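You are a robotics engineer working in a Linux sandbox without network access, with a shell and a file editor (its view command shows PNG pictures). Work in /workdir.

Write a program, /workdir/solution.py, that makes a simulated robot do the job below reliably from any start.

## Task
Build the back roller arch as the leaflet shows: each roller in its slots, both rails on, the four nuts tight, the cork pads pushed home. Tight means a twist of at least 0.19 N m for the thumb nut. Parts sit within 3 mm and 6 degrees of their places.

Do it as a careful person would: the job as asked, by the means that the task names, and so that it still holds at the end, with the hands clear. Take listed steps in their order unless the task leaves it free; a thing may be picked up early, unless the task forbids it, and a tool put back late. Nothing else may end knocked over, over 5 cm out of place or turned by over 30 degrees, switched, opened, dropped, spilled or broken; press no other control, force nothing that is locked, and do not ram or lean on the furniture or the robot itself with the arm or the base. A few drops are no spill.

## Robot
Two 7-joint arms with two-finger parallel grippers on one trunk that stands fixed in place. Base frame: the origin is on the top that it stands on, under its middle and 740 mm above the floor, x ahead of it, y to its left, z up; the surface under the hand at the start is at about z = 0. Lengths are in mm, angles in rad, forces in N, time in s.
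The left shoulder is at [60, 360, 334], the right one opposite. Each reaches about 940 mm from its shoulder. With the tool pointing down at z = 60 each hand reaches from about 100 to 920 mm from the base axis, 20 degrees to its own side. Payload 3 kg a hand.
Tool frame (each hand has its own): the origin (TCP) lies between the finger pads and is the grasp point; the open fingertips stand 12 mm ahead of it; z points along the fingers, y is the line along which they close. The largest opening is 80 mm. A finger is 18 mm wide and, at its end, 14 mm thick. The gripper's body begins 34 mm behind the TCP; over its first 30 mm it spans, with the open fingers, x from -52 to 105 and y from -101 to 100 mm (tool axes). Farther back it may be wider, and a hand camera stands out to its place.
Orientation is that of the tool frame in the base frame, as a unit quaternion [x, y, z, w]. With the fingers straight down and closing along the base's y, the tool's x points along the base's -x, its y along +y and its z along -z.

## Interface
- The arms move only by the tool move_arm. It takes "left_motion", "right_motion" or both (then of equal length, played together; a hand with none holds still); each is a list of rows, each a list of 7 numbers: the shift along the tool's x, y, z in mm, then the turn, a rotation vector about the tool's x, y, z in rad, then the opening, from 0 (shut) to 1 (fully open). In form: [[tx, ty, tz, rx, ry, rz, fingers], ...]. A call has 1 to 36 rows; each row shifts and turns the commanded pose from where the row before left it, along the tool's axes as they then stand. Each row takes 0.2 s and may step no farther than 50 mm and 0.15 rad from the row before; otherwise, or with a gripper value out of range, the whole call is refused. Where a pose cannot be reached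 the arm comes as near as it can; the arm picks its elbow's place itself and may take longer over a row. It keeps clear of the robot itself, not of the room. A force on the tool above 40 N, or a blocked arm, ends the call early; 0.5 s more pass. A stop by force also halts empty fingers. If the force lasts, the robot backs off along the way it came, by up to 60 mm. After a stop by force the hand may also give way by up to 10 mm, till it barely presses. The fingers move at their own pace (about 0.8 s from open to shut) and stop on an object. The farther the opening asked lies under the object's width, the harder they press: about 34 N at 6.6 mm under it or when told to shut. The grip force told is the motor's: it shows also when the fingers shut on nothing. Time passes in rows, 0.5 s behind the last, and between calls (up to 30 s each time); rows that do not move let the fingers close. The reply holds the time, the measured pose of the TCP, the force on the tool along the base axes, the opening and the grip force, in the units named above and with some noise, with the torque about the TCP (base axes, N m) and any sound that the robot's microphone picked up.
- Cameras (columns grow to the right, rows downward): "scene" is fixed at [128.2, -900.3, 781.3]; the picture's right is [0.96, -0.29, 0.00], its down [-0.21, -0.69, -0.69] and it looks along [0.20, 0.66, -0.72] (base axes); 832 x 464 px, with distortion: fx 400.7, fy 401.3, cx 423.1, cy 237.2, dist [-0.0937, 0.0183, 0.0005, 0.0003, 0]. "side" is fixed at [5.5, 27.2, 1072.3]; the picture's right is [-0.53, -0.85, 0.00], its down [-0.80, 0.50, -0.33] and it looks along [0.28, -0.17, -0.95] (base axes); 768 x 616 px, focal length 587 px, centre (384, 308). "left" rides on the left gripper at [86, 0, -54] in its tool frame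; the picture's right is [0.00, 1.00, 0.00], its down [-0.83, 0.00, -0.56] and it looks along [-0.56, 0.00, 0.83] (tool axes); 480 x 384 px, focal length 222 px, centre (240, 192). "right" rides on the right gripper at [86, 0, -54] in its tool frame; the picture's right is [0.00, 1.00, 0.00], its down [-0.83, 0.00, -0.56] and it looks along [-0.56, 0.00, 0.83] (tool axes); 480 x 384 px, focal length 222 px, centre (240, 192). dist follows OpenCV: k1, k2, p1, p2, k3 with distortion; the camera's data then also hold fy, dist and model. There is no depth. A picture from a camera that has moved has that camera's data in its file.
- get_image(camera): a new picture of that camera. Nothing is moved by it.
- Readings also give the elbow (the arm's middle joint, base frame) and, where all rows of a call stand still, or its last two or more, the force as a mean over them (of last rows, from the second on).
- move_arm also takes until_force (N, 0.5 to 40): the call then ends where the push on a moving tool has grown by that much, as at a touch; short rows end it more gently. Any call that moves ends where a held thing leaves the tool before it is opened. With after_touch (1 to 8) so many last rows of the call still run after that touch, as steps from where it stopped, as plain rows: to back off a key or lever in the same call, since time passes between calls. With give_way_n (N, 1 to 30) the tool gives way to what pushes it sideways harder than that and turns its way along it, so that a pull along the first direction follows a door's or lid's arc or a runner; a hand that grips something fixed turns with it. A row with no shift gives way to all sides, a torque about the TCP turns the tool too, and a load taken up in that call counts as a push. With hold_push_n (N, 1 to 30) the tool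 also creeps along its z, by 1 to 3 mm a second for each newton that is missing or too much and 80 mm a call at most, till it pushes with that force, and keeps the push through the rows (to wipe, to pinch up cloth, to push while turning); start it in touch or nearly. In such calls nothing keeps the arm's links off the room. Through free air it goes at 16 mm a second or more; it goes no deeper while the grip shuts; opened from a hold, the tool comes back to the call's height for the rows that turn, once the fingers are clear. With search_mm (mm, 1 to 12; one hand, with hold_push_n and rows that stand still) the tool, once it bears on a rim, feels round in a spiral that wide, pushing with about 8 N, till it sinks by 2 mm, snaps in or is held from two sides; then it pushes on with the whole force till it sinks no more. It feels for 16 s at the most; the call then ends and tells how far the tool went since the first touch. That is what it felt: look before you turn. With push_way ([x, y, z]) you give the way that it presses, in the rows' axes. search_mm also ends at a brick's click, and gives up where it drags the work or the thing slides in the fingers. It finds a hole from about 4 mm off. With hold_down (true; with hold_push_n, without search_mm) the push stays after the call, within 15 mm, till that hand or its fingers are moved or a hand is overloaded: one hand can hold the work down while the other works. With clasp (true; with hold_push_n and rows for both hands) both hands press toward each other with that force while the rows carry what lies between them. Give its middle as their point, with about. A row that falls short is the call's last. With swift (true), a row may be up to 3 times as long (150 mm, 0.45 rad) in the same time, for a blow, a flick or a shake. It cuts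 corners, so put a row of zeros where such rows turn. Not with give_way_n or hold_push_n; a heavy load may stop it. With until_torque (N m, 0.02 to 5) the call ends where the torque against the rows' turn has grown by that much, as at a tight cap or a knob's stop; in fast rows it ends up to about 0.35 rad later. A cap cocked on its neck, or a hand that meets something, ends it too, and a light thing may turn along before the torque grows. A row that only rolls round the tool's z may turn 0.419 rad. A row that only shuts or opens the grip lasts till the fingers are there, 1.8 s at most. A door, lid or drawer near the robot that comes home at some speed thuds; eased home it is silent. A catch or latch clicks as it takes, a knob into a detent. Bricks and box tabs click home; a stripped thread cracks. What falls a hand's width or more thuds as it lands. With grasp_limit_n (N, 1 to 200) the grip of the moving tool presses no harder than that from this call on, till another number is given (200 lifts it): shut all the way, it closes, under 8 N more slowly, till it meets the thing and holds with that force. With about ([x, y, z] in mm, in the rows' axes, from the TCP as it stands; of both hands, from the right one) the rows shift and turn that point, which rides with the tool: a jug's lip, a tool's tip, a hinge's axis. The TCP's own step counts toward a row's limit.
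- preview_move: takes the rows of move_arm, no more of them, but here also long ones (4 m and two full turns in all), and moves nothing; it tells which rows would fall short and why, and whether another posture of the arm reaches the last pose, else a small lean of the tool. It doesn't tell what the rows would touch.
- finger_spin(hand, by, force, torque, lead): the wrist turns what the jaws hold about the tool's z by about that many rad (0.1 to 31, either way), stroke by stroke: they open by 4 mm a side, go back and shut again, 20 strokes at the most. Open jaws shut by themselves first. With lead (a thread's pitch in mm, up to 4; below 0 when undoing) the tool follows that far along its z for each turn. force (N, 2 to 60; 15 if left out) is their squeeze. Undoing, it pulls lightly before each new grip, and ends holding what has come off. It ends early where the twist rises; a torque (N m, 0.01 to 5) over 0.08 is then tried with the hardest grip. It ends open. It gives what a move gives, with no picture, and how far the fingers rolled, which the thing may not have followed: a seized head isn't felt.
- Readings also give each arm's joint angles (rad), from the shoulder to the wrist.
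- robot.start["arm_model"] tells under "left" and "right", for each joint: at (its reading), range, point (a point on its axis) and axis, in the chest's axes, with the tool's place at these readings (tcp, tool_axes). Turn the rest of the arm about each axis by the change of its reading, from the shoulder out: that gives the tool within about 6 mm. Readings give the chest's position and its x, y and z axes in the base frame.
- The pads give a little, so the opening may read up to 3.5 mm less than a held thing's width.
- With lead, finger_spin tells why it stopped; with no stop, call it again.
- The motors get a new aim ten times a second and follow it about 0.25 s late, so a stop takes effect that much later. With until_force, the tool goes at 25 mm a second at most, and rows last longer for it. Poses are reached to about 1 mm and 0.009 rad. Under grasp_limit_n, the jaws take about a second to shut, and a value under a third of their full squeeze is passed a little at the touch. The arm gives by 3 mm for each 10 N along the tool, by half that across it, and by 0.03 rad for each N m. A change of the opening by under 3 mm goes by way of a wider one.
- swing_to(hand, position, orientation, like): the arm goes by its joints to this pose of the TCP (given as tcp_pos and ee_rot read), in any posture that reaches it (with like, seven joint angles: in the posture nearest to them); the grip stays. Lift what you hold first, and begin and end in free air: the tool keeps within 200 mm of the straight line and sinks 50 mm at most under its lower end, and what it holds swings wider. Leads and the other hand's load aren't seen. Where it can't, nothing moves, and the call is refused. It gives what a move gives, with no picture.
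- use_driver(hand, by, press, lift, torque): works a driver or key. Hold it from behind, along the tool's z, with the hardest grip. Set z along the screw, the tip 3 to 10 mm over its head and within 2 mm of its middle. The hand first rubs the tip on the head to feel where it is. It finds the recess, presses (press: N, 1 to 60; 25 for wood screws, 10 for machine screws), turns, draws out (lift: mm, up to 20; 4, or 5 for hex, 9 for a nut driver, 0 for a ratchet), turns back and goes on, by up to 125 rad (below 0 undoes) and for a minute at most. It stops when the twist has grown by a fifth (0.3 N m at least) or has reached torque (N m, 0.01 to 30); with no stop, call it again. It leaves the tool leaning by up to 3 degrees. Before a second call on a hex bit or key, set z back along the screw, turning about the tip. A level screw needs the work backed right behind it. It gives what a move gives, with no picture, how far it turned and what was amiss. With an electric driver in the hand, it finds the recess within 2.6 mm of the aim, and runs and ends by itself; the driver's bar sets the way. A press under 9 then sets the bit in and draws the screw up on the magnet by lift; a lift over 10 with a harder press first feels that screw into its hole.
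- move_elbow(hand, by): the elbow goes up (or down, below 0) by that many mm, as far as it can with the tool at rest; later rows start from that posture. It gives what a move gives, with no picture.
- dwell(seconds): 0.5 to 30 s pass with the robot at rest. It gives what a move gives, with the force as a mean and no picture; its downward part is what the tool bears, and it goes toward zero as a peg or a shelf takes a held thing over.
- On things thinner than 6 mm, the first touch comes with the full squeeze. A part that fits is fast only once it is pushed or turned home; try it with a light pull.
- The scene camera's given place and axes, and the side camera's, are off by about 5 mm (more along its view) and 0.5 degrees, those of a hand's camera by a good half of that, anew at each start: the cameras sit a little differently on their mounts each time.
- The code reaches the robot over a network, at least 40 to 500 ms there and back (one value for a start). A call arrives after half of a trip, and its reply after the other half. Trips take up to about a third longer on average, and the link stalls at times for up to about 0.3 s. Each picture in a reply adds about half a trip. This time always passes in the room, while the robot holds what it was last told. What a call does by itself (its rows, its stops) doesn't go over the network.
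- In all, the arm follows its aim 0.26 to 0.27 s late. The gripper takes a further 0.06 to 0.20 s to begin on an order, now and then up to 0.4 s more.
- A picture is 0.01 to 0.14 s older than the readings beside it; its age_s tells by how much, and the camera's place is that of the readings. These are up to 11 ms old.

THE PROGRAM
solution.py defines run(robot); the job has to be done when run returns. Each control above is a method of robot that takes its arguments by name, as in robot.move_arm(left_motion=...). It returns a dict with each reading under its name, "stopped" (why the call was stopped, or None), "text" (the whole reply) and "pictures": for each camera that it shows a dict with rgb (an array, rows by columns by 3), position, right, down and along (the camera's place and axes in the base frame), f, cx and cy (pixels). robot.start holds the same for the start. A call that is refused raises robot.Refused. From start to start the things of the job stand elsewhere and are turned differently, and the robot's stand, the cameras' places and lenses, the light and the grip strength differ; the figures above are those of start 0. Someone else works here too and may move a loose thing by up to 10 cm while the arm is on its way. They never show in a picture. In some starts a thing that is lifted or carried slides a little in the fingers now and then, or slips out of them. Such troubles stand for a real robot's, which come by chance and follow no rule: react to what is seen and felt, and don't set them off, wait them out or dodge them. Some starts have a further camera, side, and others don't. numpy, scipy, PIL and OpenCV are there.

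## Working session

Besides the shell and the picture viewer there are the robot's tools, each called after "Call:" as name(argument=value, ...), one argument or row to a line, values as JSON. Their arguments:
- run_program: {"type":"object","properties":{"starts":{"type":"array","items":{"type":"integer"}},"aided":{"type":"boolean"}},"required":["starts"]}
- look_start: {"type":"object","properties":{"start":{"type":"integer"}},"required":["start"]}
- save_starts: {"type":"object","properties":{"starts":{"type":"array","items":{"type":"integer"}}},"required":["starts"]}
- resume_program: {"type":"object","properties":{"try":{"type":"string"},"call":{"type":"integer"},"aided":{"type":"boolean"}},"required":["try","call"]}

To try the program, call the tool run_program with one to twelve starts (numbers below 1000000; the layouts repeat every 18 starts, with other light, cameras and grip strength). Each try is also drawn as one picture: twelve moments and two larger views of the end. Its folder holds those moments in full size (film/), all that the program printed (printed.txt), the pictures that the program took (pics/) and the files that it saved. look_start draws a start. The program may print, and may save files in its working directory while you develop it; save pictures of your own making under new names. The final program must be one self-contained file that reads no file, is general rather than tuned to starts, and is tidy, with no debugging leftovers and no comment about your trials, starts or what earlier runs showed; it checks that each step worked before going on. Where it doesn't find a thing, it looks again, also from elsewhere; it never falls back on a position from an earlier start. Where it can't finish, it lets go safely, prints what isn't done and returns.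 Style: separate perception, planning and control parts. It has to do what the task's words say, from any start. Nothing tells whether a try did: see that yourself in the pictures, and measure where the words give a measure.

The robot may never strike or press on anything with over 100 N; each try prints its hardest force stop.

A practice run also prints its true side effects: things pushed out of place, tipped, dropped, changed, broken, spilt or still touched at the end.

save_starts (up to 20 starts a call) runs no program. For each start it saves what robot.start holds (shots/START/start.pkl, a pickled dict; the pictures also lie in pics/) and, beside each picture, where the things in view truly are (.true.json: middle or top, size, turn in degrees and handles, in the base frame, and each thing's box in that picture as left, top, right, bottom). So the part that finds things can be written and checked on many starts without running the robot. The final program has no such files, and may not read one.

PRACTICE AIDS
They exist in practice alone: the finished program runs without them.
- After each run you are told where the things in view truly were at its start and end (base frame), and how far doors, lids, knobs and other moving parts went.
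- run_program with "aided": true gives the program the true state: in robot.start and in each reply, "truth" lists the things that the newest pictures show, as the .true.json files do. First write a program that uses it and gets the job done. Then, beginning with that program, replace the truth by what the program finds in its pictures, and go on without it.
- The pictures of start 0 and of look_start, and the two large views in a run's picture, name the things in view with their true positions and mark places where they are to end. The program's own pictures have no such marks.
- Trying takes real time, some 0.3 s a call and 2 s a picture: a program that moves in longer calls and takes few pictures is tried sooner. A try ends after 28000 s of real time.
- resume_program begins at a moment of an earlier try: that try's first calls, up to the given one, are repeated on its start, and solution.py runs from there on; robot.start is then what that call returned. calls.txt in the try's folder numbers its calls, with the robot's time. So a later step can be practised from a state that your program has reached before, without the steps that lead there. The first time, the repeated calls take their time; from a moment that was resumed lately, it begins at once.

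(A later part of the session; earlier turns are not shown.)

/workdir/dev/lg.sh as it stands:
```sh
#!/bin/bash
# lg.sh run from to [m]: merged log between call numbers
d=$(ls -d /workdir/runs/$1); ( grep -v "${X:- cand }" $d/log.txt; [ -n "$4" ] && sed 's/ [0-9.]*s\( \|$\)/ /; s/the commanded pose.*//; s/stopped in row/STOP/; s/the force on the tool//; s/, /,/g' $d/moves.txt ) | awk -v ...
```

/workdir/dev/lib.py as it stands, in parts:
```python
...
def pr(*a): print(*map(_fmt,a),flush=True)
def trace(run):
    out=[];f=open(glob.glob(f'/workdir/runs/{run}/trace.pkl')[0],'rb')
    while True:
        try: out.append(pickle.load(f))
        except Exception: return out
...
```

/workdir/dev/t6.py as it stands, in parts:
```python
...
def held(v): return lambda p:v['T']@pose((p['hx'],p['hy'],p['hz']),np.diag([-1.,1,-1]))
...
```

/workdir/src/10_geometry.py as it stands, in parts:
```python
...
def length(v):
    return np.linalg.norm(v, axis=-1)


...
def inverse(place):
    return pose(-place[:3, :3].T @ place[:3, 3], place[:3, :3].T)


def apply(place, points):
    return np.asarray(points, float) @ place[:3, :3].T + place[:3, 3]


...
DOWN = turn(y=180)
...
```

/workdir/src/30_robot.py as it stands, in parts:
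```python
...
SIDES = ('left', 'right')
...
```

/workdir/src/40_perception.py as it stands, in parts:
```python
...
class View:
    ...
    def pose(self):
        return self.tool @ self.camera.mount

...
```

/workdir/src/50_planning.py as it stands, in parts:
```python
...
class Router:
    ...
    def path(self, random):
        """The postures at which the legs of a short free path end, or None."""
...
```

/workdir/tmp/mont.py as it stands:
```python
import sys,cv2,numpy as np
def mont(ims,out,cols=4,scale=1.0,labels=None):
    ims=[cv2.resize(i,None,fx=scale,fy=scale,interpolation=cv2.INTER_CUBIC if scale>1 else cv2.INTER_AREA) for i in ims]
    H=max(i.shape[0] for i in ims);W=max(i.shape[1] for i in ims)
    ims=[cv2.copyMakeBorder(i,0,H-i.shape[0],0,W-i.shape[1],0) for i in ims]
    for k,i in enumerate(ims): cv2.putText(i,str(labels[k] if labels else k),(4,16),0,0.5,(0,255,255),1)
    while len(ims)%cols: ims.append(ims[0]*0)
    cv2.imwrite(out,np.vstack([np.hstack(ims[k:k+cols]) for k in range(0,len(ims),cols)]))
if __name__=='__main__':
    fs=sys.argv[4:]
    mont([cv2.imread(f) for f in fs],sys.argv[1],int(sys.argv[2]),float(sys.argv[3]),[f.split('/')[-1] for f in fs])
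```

```bash
cd /workdir && cat > dev/t31.py <<'E'
from lib import *
for run in sorted(glob.glob('/workdir/runs/'+sys.argv[1])):
    if not os.path.exists(run+'/trace.pkl'): continue
    T=trace(run.split('/')[-1]);last=T[0][2];known=[];held={}
    for i,(n,k,r) in enumerate(T):
        if not isinstance(r,dict): continue
        if n=='get_image':
            tr=[t for t in r.get('truth') or [] if t['name']=='curved rail']
            for h,(t0,tool0,done) in held.items():
                tool=pose(last[h+'_tcp_pos'],Rotation.from_quat(last[h+'_ee_rot']).as_matrix());p0=apply(inverse(tool0),t0['centre'])
                c=[(length(d),d,t) for t in tr for d in [apply(inverse(tool),t['centre'])-p0]]
                if c and not done and min(c,key=lambda x:x[0])[0]<40:
                    _,d,t=min(c,key=lambda x:x[0]);done.append(1)
                    pr(run[-11:],i,'roll %.0f'%Rotation.from_matrix(tool0[:3,:3]@DOWN[:3,:3]).as_euler('ZYX',degrees=True)[2],'x %.0f z %.1f'%(p0[0],tool0[2,3]),d.round(1),'tilt',t['tilt'],'gap',last[h+'_finger_gap'],last[h+'_gripper_force'])
            known=tr or known
        elif 'left_tcp_pos' in r:
            for h in SIDES:
                rowsk=k.get(h+'_motion')
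                if rowsk and rowsk[-1][6]==0 and 16<r[h+'_finger_gap']<21:
                    if h not in held and known:
                        tool=pose(r[h+'_tcp_pos'],Rotation.from_quat(r[h+'_ee_rot']).as_matrix())
                        held[h]=(min(known,key=lambda t:length(tool[:3,3]-t['centre'])),tool,[])
                elif rowsk: held.pop(h,None)
            last=r
E
python3 dev/t31.py '0[12]*' | grep -v "roll -\?0 "; python3 -c "
import sys;sys.path.insert(0,'dev')
from lib import *
T=trace('021_start65');print([t for t in T[390][2]['truth'] if 'rail' in t['name']][0])"
```

```text
/013_start0 27 roll 16 x -22 z 53.0 [ 0.1 -0.6 -0.2] tilt 0 gap 18.10 34.30
/014_start0 39 roll 16 x -21 z 48.9 [-2.3  1.  -3.9] tilt 9 gap 18.20 33.70
/014_start0 54 roll 16 x -0 z 50.3 [-0.5 -0.4 -0.6] tilt 2 gap 18.20 34.00
/014_start0 68 roll 16 x 0 z 55.6 [-0.3 -0.4  0.2] tilt 1 gap 18.10 34.20
/014_start0 82 roll 8 x -22 z 54.6 [ 0.3  0.1 -0.2] tilt 1 gap 18.10 34.00
014_start18 39 roll 16 x -23 z 49.0 [-3.4  0.8 -4.2] tilt 10 gap 18.30 43.00
014_start18 54 roll 16 x -0 z 49.9 [-0.8 -0.2 -0.9] tilt 4 gap 18.20 43.00
014_start18 68 roll 16 x -0 z 55.0 [-0.  -0.2 -0.5] tilt 1 gap 17.90 43.70
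014_start18 82 roll 8 x -22 z 54.0 [-0.4  1.  -1. ] tilt 1 gap 17.50 43.10
014_start18 111 roll 16 x -22 z 57.0 [ 0.1  0.  -0.8] tilt 1 gap 17.80 42.90
015_start40 444 roll 6 x 21 z 54.8 [ 0.3 -0.5  0.2] tilt 0 gap 17.80 33.80
015_start45 432 roll 6 x 22 z 54.1 [-11.6  25.4  -3.4] tilt 93 gap 6.70 26.30
015_start52 508 roll 6 x 21 z 53.9 [ 0.  -0.3 -0.1] tilt 1 gap 17.70 24.80
021_start57 318 roll 6 x 23 z 53.6 [-0.1 -0.8 -0.3] tilt 0 gap 17.50 26.30
021_start60 255 roll 11 x -60 z 45.8 [ 0.4  3.  -0.2] tilt 10 gap 17.30 41.50
021_start60 421 roll 6 x 22 z 54.7 [-0.1  1.  -0.5] tilt 1 gap 17.30 41.90
021_start65 390 roll 11 x -59 z 47.6 [1.  1.6 3.3] tilt 9 gap 17.60 29.00
{'name': 'curved rail', 'centre': [293.0, -355.0, 165.0], 'size': [370.0, 18.0, 53.0], 'yaw': -90.0, 'tilt': 9, 'foot_top_z': [127.0, 203.0]}
```

View /workdir/tmp/m.png

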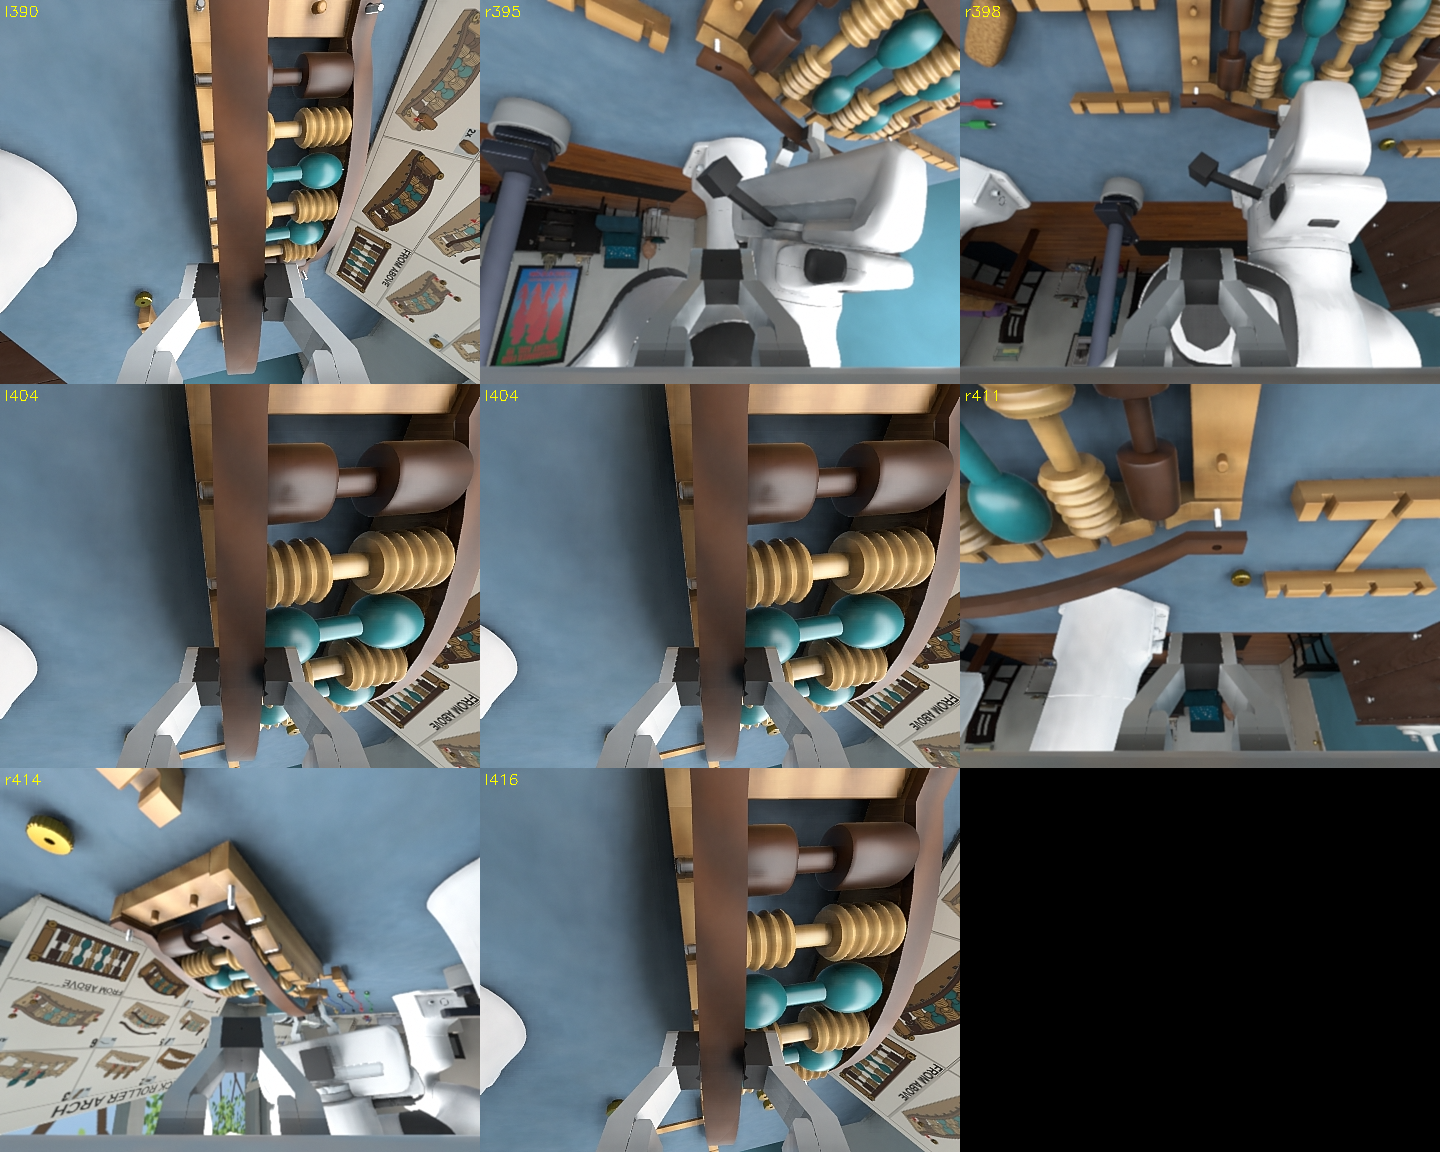

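```bash
cd /workdir && X="no route\|nudged" W=130 dev/lg.sh 021_start57 318 348 ; X="no route\|nudged" W=130 dev/lg.sh 021_start57 930 997;  W=130 X=zzz dev/lg.sh 021_start57 0 182 | grep "ridged<2[67].\.. -4[56]\|long rack"
```

```text
#318 fit rail<259.5 -182.6 143.0|-89.2 0.3 0.2> [1.30 0.46] sup 0.72 s 1.49 ERR [ 0.5 -0.7 1. ]
#318 fit frame<325.5 -182.9 -0.0|90.8> [0.51 0.06] sup 0.50 col None spr 0.29 ERR [-0.5 -0.9 1.4]
#325 fit frame<325.4 -182.7 0.0|90.7> [0.00 0.00] sup 0.61 s 0.08 ERR [-0.6 -0.7 1.5]
#330 fit rail<259.5 -182.7 143.4|-89.1 0.3 0.5> [0.33 0.33] sup 0.74 s 1.48 ERR [ 0.3 -0.9 0.4]
#330 fit frame<325.2 -182.9 0.0|90.7> [0.22 0.00] sup 0.48 col None spr 0.31 ERR [-0.8 -0.9 1.5]
#336 fit frame<325.5 -182.8 0.0|90.7> [0.01 0.00] sup 0.62 s 0.08 ERR [-0.5 -0.8 1.5]
#341 fit rail<259.7 -182.8 143.3|-89.0 0.3 0.6> [0.23 0.19] sup 0.74 s 1.48 ERR [ 0.5 -0.9 0.3] yaw 0.0 tilt 1
#341 fit frame<325.3 -182.8 0.0|90.7> [0.22 0.00] sup 0.50 col None spr 0.29 ERR [-0.7 -0.8 1.5]
#348 fit frame<325.5 -182.6 0.0|90.8> [0.01 0.00] sup 0.63 s 0.08 ERR [-0.5 -0.6 1.5]
#348 SETBACK the frame is not where it was
#348 PLAN rail<259.7 -182.6 143.4|-88.9 0.4 0.6> left None -> [ 0. 66.] <259.3 -205.6 94.6|-89.5 -0.4 5.3> 4.41
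#937 fit pad<324.7 -349.5 128.5|-179.8 0.5 0.1> [0.69 0.62] sup 0.88 s 0.59 ERR [-0.4 0.6 -0.3]
#937 fit frame<324.1 -183.4 0.0|90.4> [0.38 0.20] sup 0.46 col None spr 0.30 ERR [ 0.1 -0.4 1.5]
#943 fit frame<320.9 -183.2 -0.0|91.6> [3.27 1.26] sup 0.38 s 0.14 ERR [-3.1 -0.2 1.5] yaw 1.6 tilt 0
#943 fit frame<270.5 -440.6 0.0|91.0> [0.98 0.03] sup 0.20 col None spr 0.37 ERR [ -53.5 -257.6 1.5] yaw 1.0 tilt 0
#943 fit frame<310.0 -292.6 -0.0|75.1> [3.29 0.53] sup 0.12 s 0.47 ERR [ -14. -109.6 1.5] yaw -14.9 tilt 0
#947 fit pad<324.8 -349.5 128.4|-179.8 0.7 0.1> [0.09 0.18] sup 0.83 s 0.61 ERR [-0.4 0.5 -0.4]
#947 fit frame<324.1 -182.8 0.0|90.4> [0.20 0.20] sup 0.41 col None spr 0.30 ERR [0.1 0.2 1.5]
#953 fit frame<326.1 -166.9 0.0|84.9> [1.02 1.11] sup 0.20 s 0.26 ERR [ 2.1 16.1 1.5] yaw -5.1 tilt 0
#953 fit frame<272.2 -439.0 -0.0|82.8> [1.07 0.37] sup 0.21 col None spr 0.57 ERR [ -51.8 -256. 1.5] yaw -7.2 tilt 0
#953 fit frame<301.9 -234.8 -0.0|97.5> [3.10 1.12] sup 0.11 s 0.37 ERR [-22.1 -51.8 1.5] yaw 7.5 tilt 0
#957 fit pad<324.9 -349.4 128.5|-179.7 0.6 -0.0> [0.05 0.14] sup 0.84 s 0.60 ERR [-0.3 0.6 -0.4]
#957 fit frame<324.1 -182.4 0.0|90.3> [0.57 0.11] sup 0.45 col None spr 0.30 ERR [0.1 0.6 1.5]
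#963 fit frame<269.9 -347.1 0.0|84.3> [1.91 0.72] sup 0.19 s 0.33 ERR [ -54.1 -164.1 1.5] yaw -5.7 tilt 0
#963 fit frame<320.6 -183.4 -0.0|91.6> [3.09 1.19] sup 0.39 s 0.14 ERR [-3.4 -0.4 1.5] yaw 1.6 tilt 0
#963 fit frame<272.3 -438.8 -0.0|82.2> [1.96 0.45] sup 0.16 col None spr 0.69 ERR [ -51.7 -255.8 1.5] yaw -7.8 tilt 0
#963 SETBACK the frame is not where it was
#963 PLAN pad<324.8 -349.4 128.5|-179.7 0.6 -0.1> left None -> [-167. 0.] <324.6 -350.0 50.1|-179.8 -0.5 0.2> 1.72
#967 fit pad<325.0 -349.6 130.3|-179.7 -0.1 -0.2> [0.03 0.04] sup 0.89 s 0.64 ERR [ 0. 0.3 -0.6] yaw 0.3 tilt 1
#967 fit frame<324.0 -183.5 0.0|90.3> [0.53 0.15] sup 0.41 col None spr 0.32 ERR [-0. -0.5 1.5]
#973 fit frame<326.6 -169.6 0.0|85.1> [1.45 1.01] sup 0.20 s 0.25 ERR [ 2.6 13.4 1.5] yaw -4.9 tilt 0
#973 fit frame<272.2 -437.5 0.0|81.4> [0.72 0.34] sup 0.16 col None spr 0.60 ERR [ -51.8 -254.5 1.5] yaw -8.6 tilt 0
#973 fit frame<303.2 -233.6 0.0|97.3> [2.55 0.61] sup 0.11 s 0.34 ERR [-20.8 -50.6 1.5] yaw 7.3 tilt 0
#977 fit pad<324.9 -349.7 130.3|-179.7 -0.0 -0.2> [0.02 0.04] sup 0.88 s 0.65 ERR [-0. 0.2 -0.6] yaw 0.3 tilt 1
#977 fit frame<324.0 -183.4 0.0|90.3> [0.45 0.13] sup 0.47 col None spr 0.32 ERR [-0. -0.4 1.5]
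#983 fit frame<320.3 -183.1 0.0|91.5> [6.04 0.11] sup 0.31 s 0.14 ERR [-3.7 -0.1 1.5] yaw 1.5 tilt 0
#983 fit frame<267.7 -349.3 -0.0|85.8> [4.25 1.21] sup 0.19 s 0.40 ERR [ -56.3 -166.3 1.5] yaw -4.2 tilt 0
#983 fit frame<271.5 -438.8 0.0|82.5> [4.21 1.26] sup 0.20 col None spr 0.57 ERR [ -52.5 -255.8 1.5] yaw -7.5 tilt 0
#987 fit pad<324.9 -349.6 130.3|-179.7 -0.0 -0.2> [0.02 0.04] sup 0.87 s 0.65 ERR [-0.1 0.3 -0.6] yaw 0.3 tilt 1
#987 fit frame<323.9 -182.8 0.0|90.3> [0.33 0.13] sup 0.51 col None spr 0.30 ERR [-0.1 0.2 1.5]
#990 fit pad<324.4 -349.8 53.3|-179.7 0.0 -0.3> [0.21 0.03] sup 0.55 s 2.94 ERR [ 0.4 0.2 -0.6] yaw 0.3 tilt 1
#990 fit frame<324.0 -183.2 0.0|90.3> [0.46 0.02] sup 0.58 col None spr 0.54 ERR [ 0. -0.2 1.5]
#992 lowered [8.55] True
#995 fit pad<325.0 -349.8 48.0|-179.7 -0.2 -0.3> [0.05 0.24] sup 0.49 s 2.99 ERR [0. 0.2 0.2] yaw 0.3 tilt 1
#995 fit frame<324.1 -183.1 0.0|90.2> [0.12 0.02] sup 0.67 col None spr 0.64 ERR [ 0.1 -0.1 1.5]
#997 lowered [2.8] False
#50 cand long rack<181.5 113.4 -0.0|-89.9> score 0.64 sup 0.24 s 0.15
#50 cand long rack<270.0 -488.3 0.0|-89.8> score 0.63 sup 0.47 s 0.09
#50 cand long rack<181.4 142.9 0.0|90.2> score 0.50 sup 0.33 s 0.15
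#50 cand long rack<269.8 -461.9 0.0|-89.9> score 0.50 sup 0.13 s 0.15
#50 cand long rack<269.8 -432.4 0.0|-89.8> score 0.46 sup 0.21 s 0.14
#50 found long rack<270.0 -488.3 0.0|-89.8> 0.47 
#50 cand ridged<278.2 -459.9 24.5|0.4> score 0.55 sup 0.47 s 0.25
#50 cand ridged<278.2 -459.9 24.5|0.4> score 0.55 sup 0.47 s 0.25
#128 fit long rack<270.0 -487.7 0.0|-89.9> [0.62 0.08] sup 0.56 s 0.09 
#128 cand ridged<278.1 -460.2 24.0|0.1> score 0.61 sup 0.41 s 0.31
#128 cand ridged<278.1 -460.2 24.0|0.1> score 0.61 sup 0.41 s 0.31
#155 fit long rack<270.1 -487.8 0.0|-89.6> [0.22 0.25] sup 0.53 s 0.11 
#155 cand ridged<270.2 -451.6 23.7|-21.0> score 0.35 sup 0.33 s 0.69
#155 cand ridged<270.2 -451.6 23.7|-21.0> score 0.35 sup 0.33 s 0.69
#182 fit long rack<270.1 -487.6 0.0|-89.7> [0.18 0.10] sup 0.48 s 0.08 
#182 cand ridged<269.9 -460.0 23.6|0.1> score 0.59 sup 0.76 s 0.14
#182 found ridged<269.9 -460.0 23.6|0.1> 0.76 ERR [-0.1 -0. -0.4]
#182 PLAN ridged<269.9 -460.0 23.6|0.1> right <270.8 -461.7 29.4|2.3 7.7 16.1> -> [-80. 0.] <327.3 -262.6 61.7|0.8 8.0 -0.0> 11.22
```

```bash
cd /workdir && cat dev/ed.py | head -20; grep -n "PARKS\|park_posture\|\.grip\b\|make_room" src/* dev/t13.py dev/t23.py dev/trace.py | cut -c1-140; cat dev/t23.py dev/all.sh
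```

```text
import glob
def sub(f,a,b,n=1):
    f=glob.glob('/workdir/src/%s*'%f)[0];s=open(f).read(); assert s.count(a)>=1,(f,a)
    assert n==0 or s.count(a)==1,('many',f,a)
    open(f,'w').write(s.replace(a,b))
def block(f,start,end,new):
    """replace from start up to (not including) end; end None = to the file's end"""
    f=glob.glob('/workdir/src/%s*'%f)[0];s=open(f).read(); assert s.count(start)==1,(s.count(start),f,start)
    i=s.index(start);j=len(s) if end is None else s.index(end,i+1)
    open(f,'w').write(s[:i]+new+s[j:])
src/55_grips.py:10:PARKS = [np.array([swivel - 1.1, -0.2, -swivel, 2.25, 0.0, 1.1, 0.0]) for swivel in (0.0, -1.05, 1.05)]
src/55_grips.py:87:def park_posture(arm, point, now=PARKS[0]):
src/55_grips.py:90:    return max(PARKS, key=lambda posture: (min(170, ball_gaps(hand, arm.balls(posture))), -length(posture - now)))
src/55_grips.py:106:        return ArmPlanner(self.arms[side], READY, self.obstacles, other, park_posture(other, tool[:3, 3]))
src/60_control.py:191:    def park(self, side, posture=PARKS[0]):
src/60_control.py:195:    def make_room(self, side, point):
src/60_control.py:197:        posture = park_posture(self.arms[OTHER[side]], point, self.hands[OTHER[side]].joints)
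src/60_control.py:230:                    self.make_room(side, target)
src/70_skills.py:28:        self.rig.make_room(reach.side, reach.tool[:3, 3])
src/70_skills.py:291:            self.build_in(plan.put, plan.grip, plan.seat)
src/80_job.py:31:                self.rig.make_room(side, spot)
src/80_job.py:43:            self.rig.make_room(side, scene.frame.middle)
dev/t13.py:13:                p.body.pose=level(p.body.kind,p.put.tool@inverse(p.grip.pose));out.append('aside%s%s%s:%.0f'%(p.pick.side[0],p
dev/t13.py:16:                out.append('%s%.0f'%(p.pick.side[0],p.cost)+('/r%.0f'%angle(p.grip.pose[:3,2],-UP) if kind is RAIL else '')+tt
dev/t23.py:5:    S,arms=loadscene(i);out=[];t00=time.time();Q={'left':np.array([0.85,0.39,0.18,1.89,0.08,0.94,0.97]),'right':PARKS[0]};RT=[0
dev/t23.py:21:        o=OTHER[reach.side];pp=park_posture(arms[o],reach.tool[:3,3],Q[o])
dev/t23.py:23:            trav(reach.side,PARKS[0],op,load,'own');trav(o,pp,30,tag='park2');Q[o]=pp
from lib import *
# offline: plans with routes
rnd=np.random.default_rng(0)
for i in map(int,sys.argv[1:]):
    S,arms=loadscene(i);out=[];t00=time.time();Q={'left':np.array([0.85,0.39,0.18,1.89,0.08,0.94,0.97]),'right':PARKS[0]};RT=[0,0,0]
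    def trav(side,q,op,load=None,tag=''):
        t0=time.time();L=np.zeros((0,3))
        if load:
            L=np.vstack([apply(turn(y=p)@load[1],load[0].kind.sparse) for p in ((0,-6,6) if load[0].kind is RAIL else (0,))]);L=L[thinned(L,8)]
        P=ArmPlanner(arms[side],Q[side],Obstacles(S.clouds(*(load[:1] if load else ()))),arms[OTHER[side]],Q[OTHER[side]])
        for m in (40.,25.,14.):
            R=Router(P,q,op,L,m);p=R.path(rnd)
            if p: break
        RT[0]+=time.time()-t0;RT[1]+=1;RT[2]+=len(p or ())
        if not p: out.append('[NOROUTE %s%s %.0f %.0f %s]'%(side[0],tag,R.ends[0][1],R.ends[1][1],R.arm_gaps.round()))
        if not p: pickle.dump((arms,side,dict(Q),q,op,L,S.clouds(*(load[:1] if load else ()))),open(f'/workdir/tmp/nr_{i}_{len(out)}_{side[0]}{tag}.pkl','wb'))
        elif m<40 or len(p)>4: out.append('[%s%s m%.0f n%d]'%(side[0],tag,m,len(p)))
        if p: Q[side]=q
        return p
    def go(reach,q,op,load=None,tag=''):
        o=OTHER[reach.side];pp=park_posture(arms[o],reach.tool[:3,3],Q[o])
        if np.abs(pp-Q[o]).max()>0.25 and not trav(o,pp,30,tag='park'):
            trav(reach.side,PARKS[0],op,load,'own');trav(o,pp,30,tag='park2');Q[o]=pp
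        trav(reach.side,q,op,load,tag);Q[reach.side]=q
    for kind,seats in STEPS.items():
        seats=list(seats);n=0;out.append('|'+kind.name[:3])
        while seats and S.loose(kind) and n<10:
            t0=time.time();p=plan_move(S,arms,{s:[] for s in SIDES},kind);n+=1;dt=time.time()-t0;tt='(%.0fs)'%dt if dt>20 else ''
            if p is None:
                b=S.loose(kind)[0];out.append('NONE%s'%b.middle[:2].round().astype(int)+tt);b.seat=seats.pop();b.pose=S.frame.pose@b.seat;continue
            if isinstance(p,Shove):
                out.append('sh%s%.0f'%(p.start.side[0],length(p.way))+tt);go(p.start,p.start.raised,0);p.body.pose=shift(*p.way)@p.body.pose;continue
            H=HANDLING[p.body.kind];out.append('%s%s%.0f'%('as' if p.seat is None else '',p.pick.side[0],p.cost)+tt)
            go(p.pick,p.pick.backed,H.opening,None,'pick');Q[p.pick.side]=p.pick.raised
            go(p.put,p.put.raised,H.width,(p.body,inverse(p.pick.tool)@p.body.pose),'put');Q[p.put.side]=p.put.backed
            if p.seat is None: p.body.pose=p.place
            else: p.body.seat=p.seat;p.body.pose=S.frame.pose@p.seat;seats=[s for s in seats if s is not p.seat]
    print(i,*out,'%.0fs routes %.0fs %d %d'%(time.time()-t00,*RT),flush=True)
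#!/bin/bash
cd /workdir/dev; (python3 $1 0 1 2 3 4 5 6 7 8 > /tmp/a.txt 2>&1 &  python3 $1 9 10 11 12 13 14 15 16 17 > /tmp/b.txt 2>&1; wait); cat /tmp/a.txt /tmp/b.txt
```

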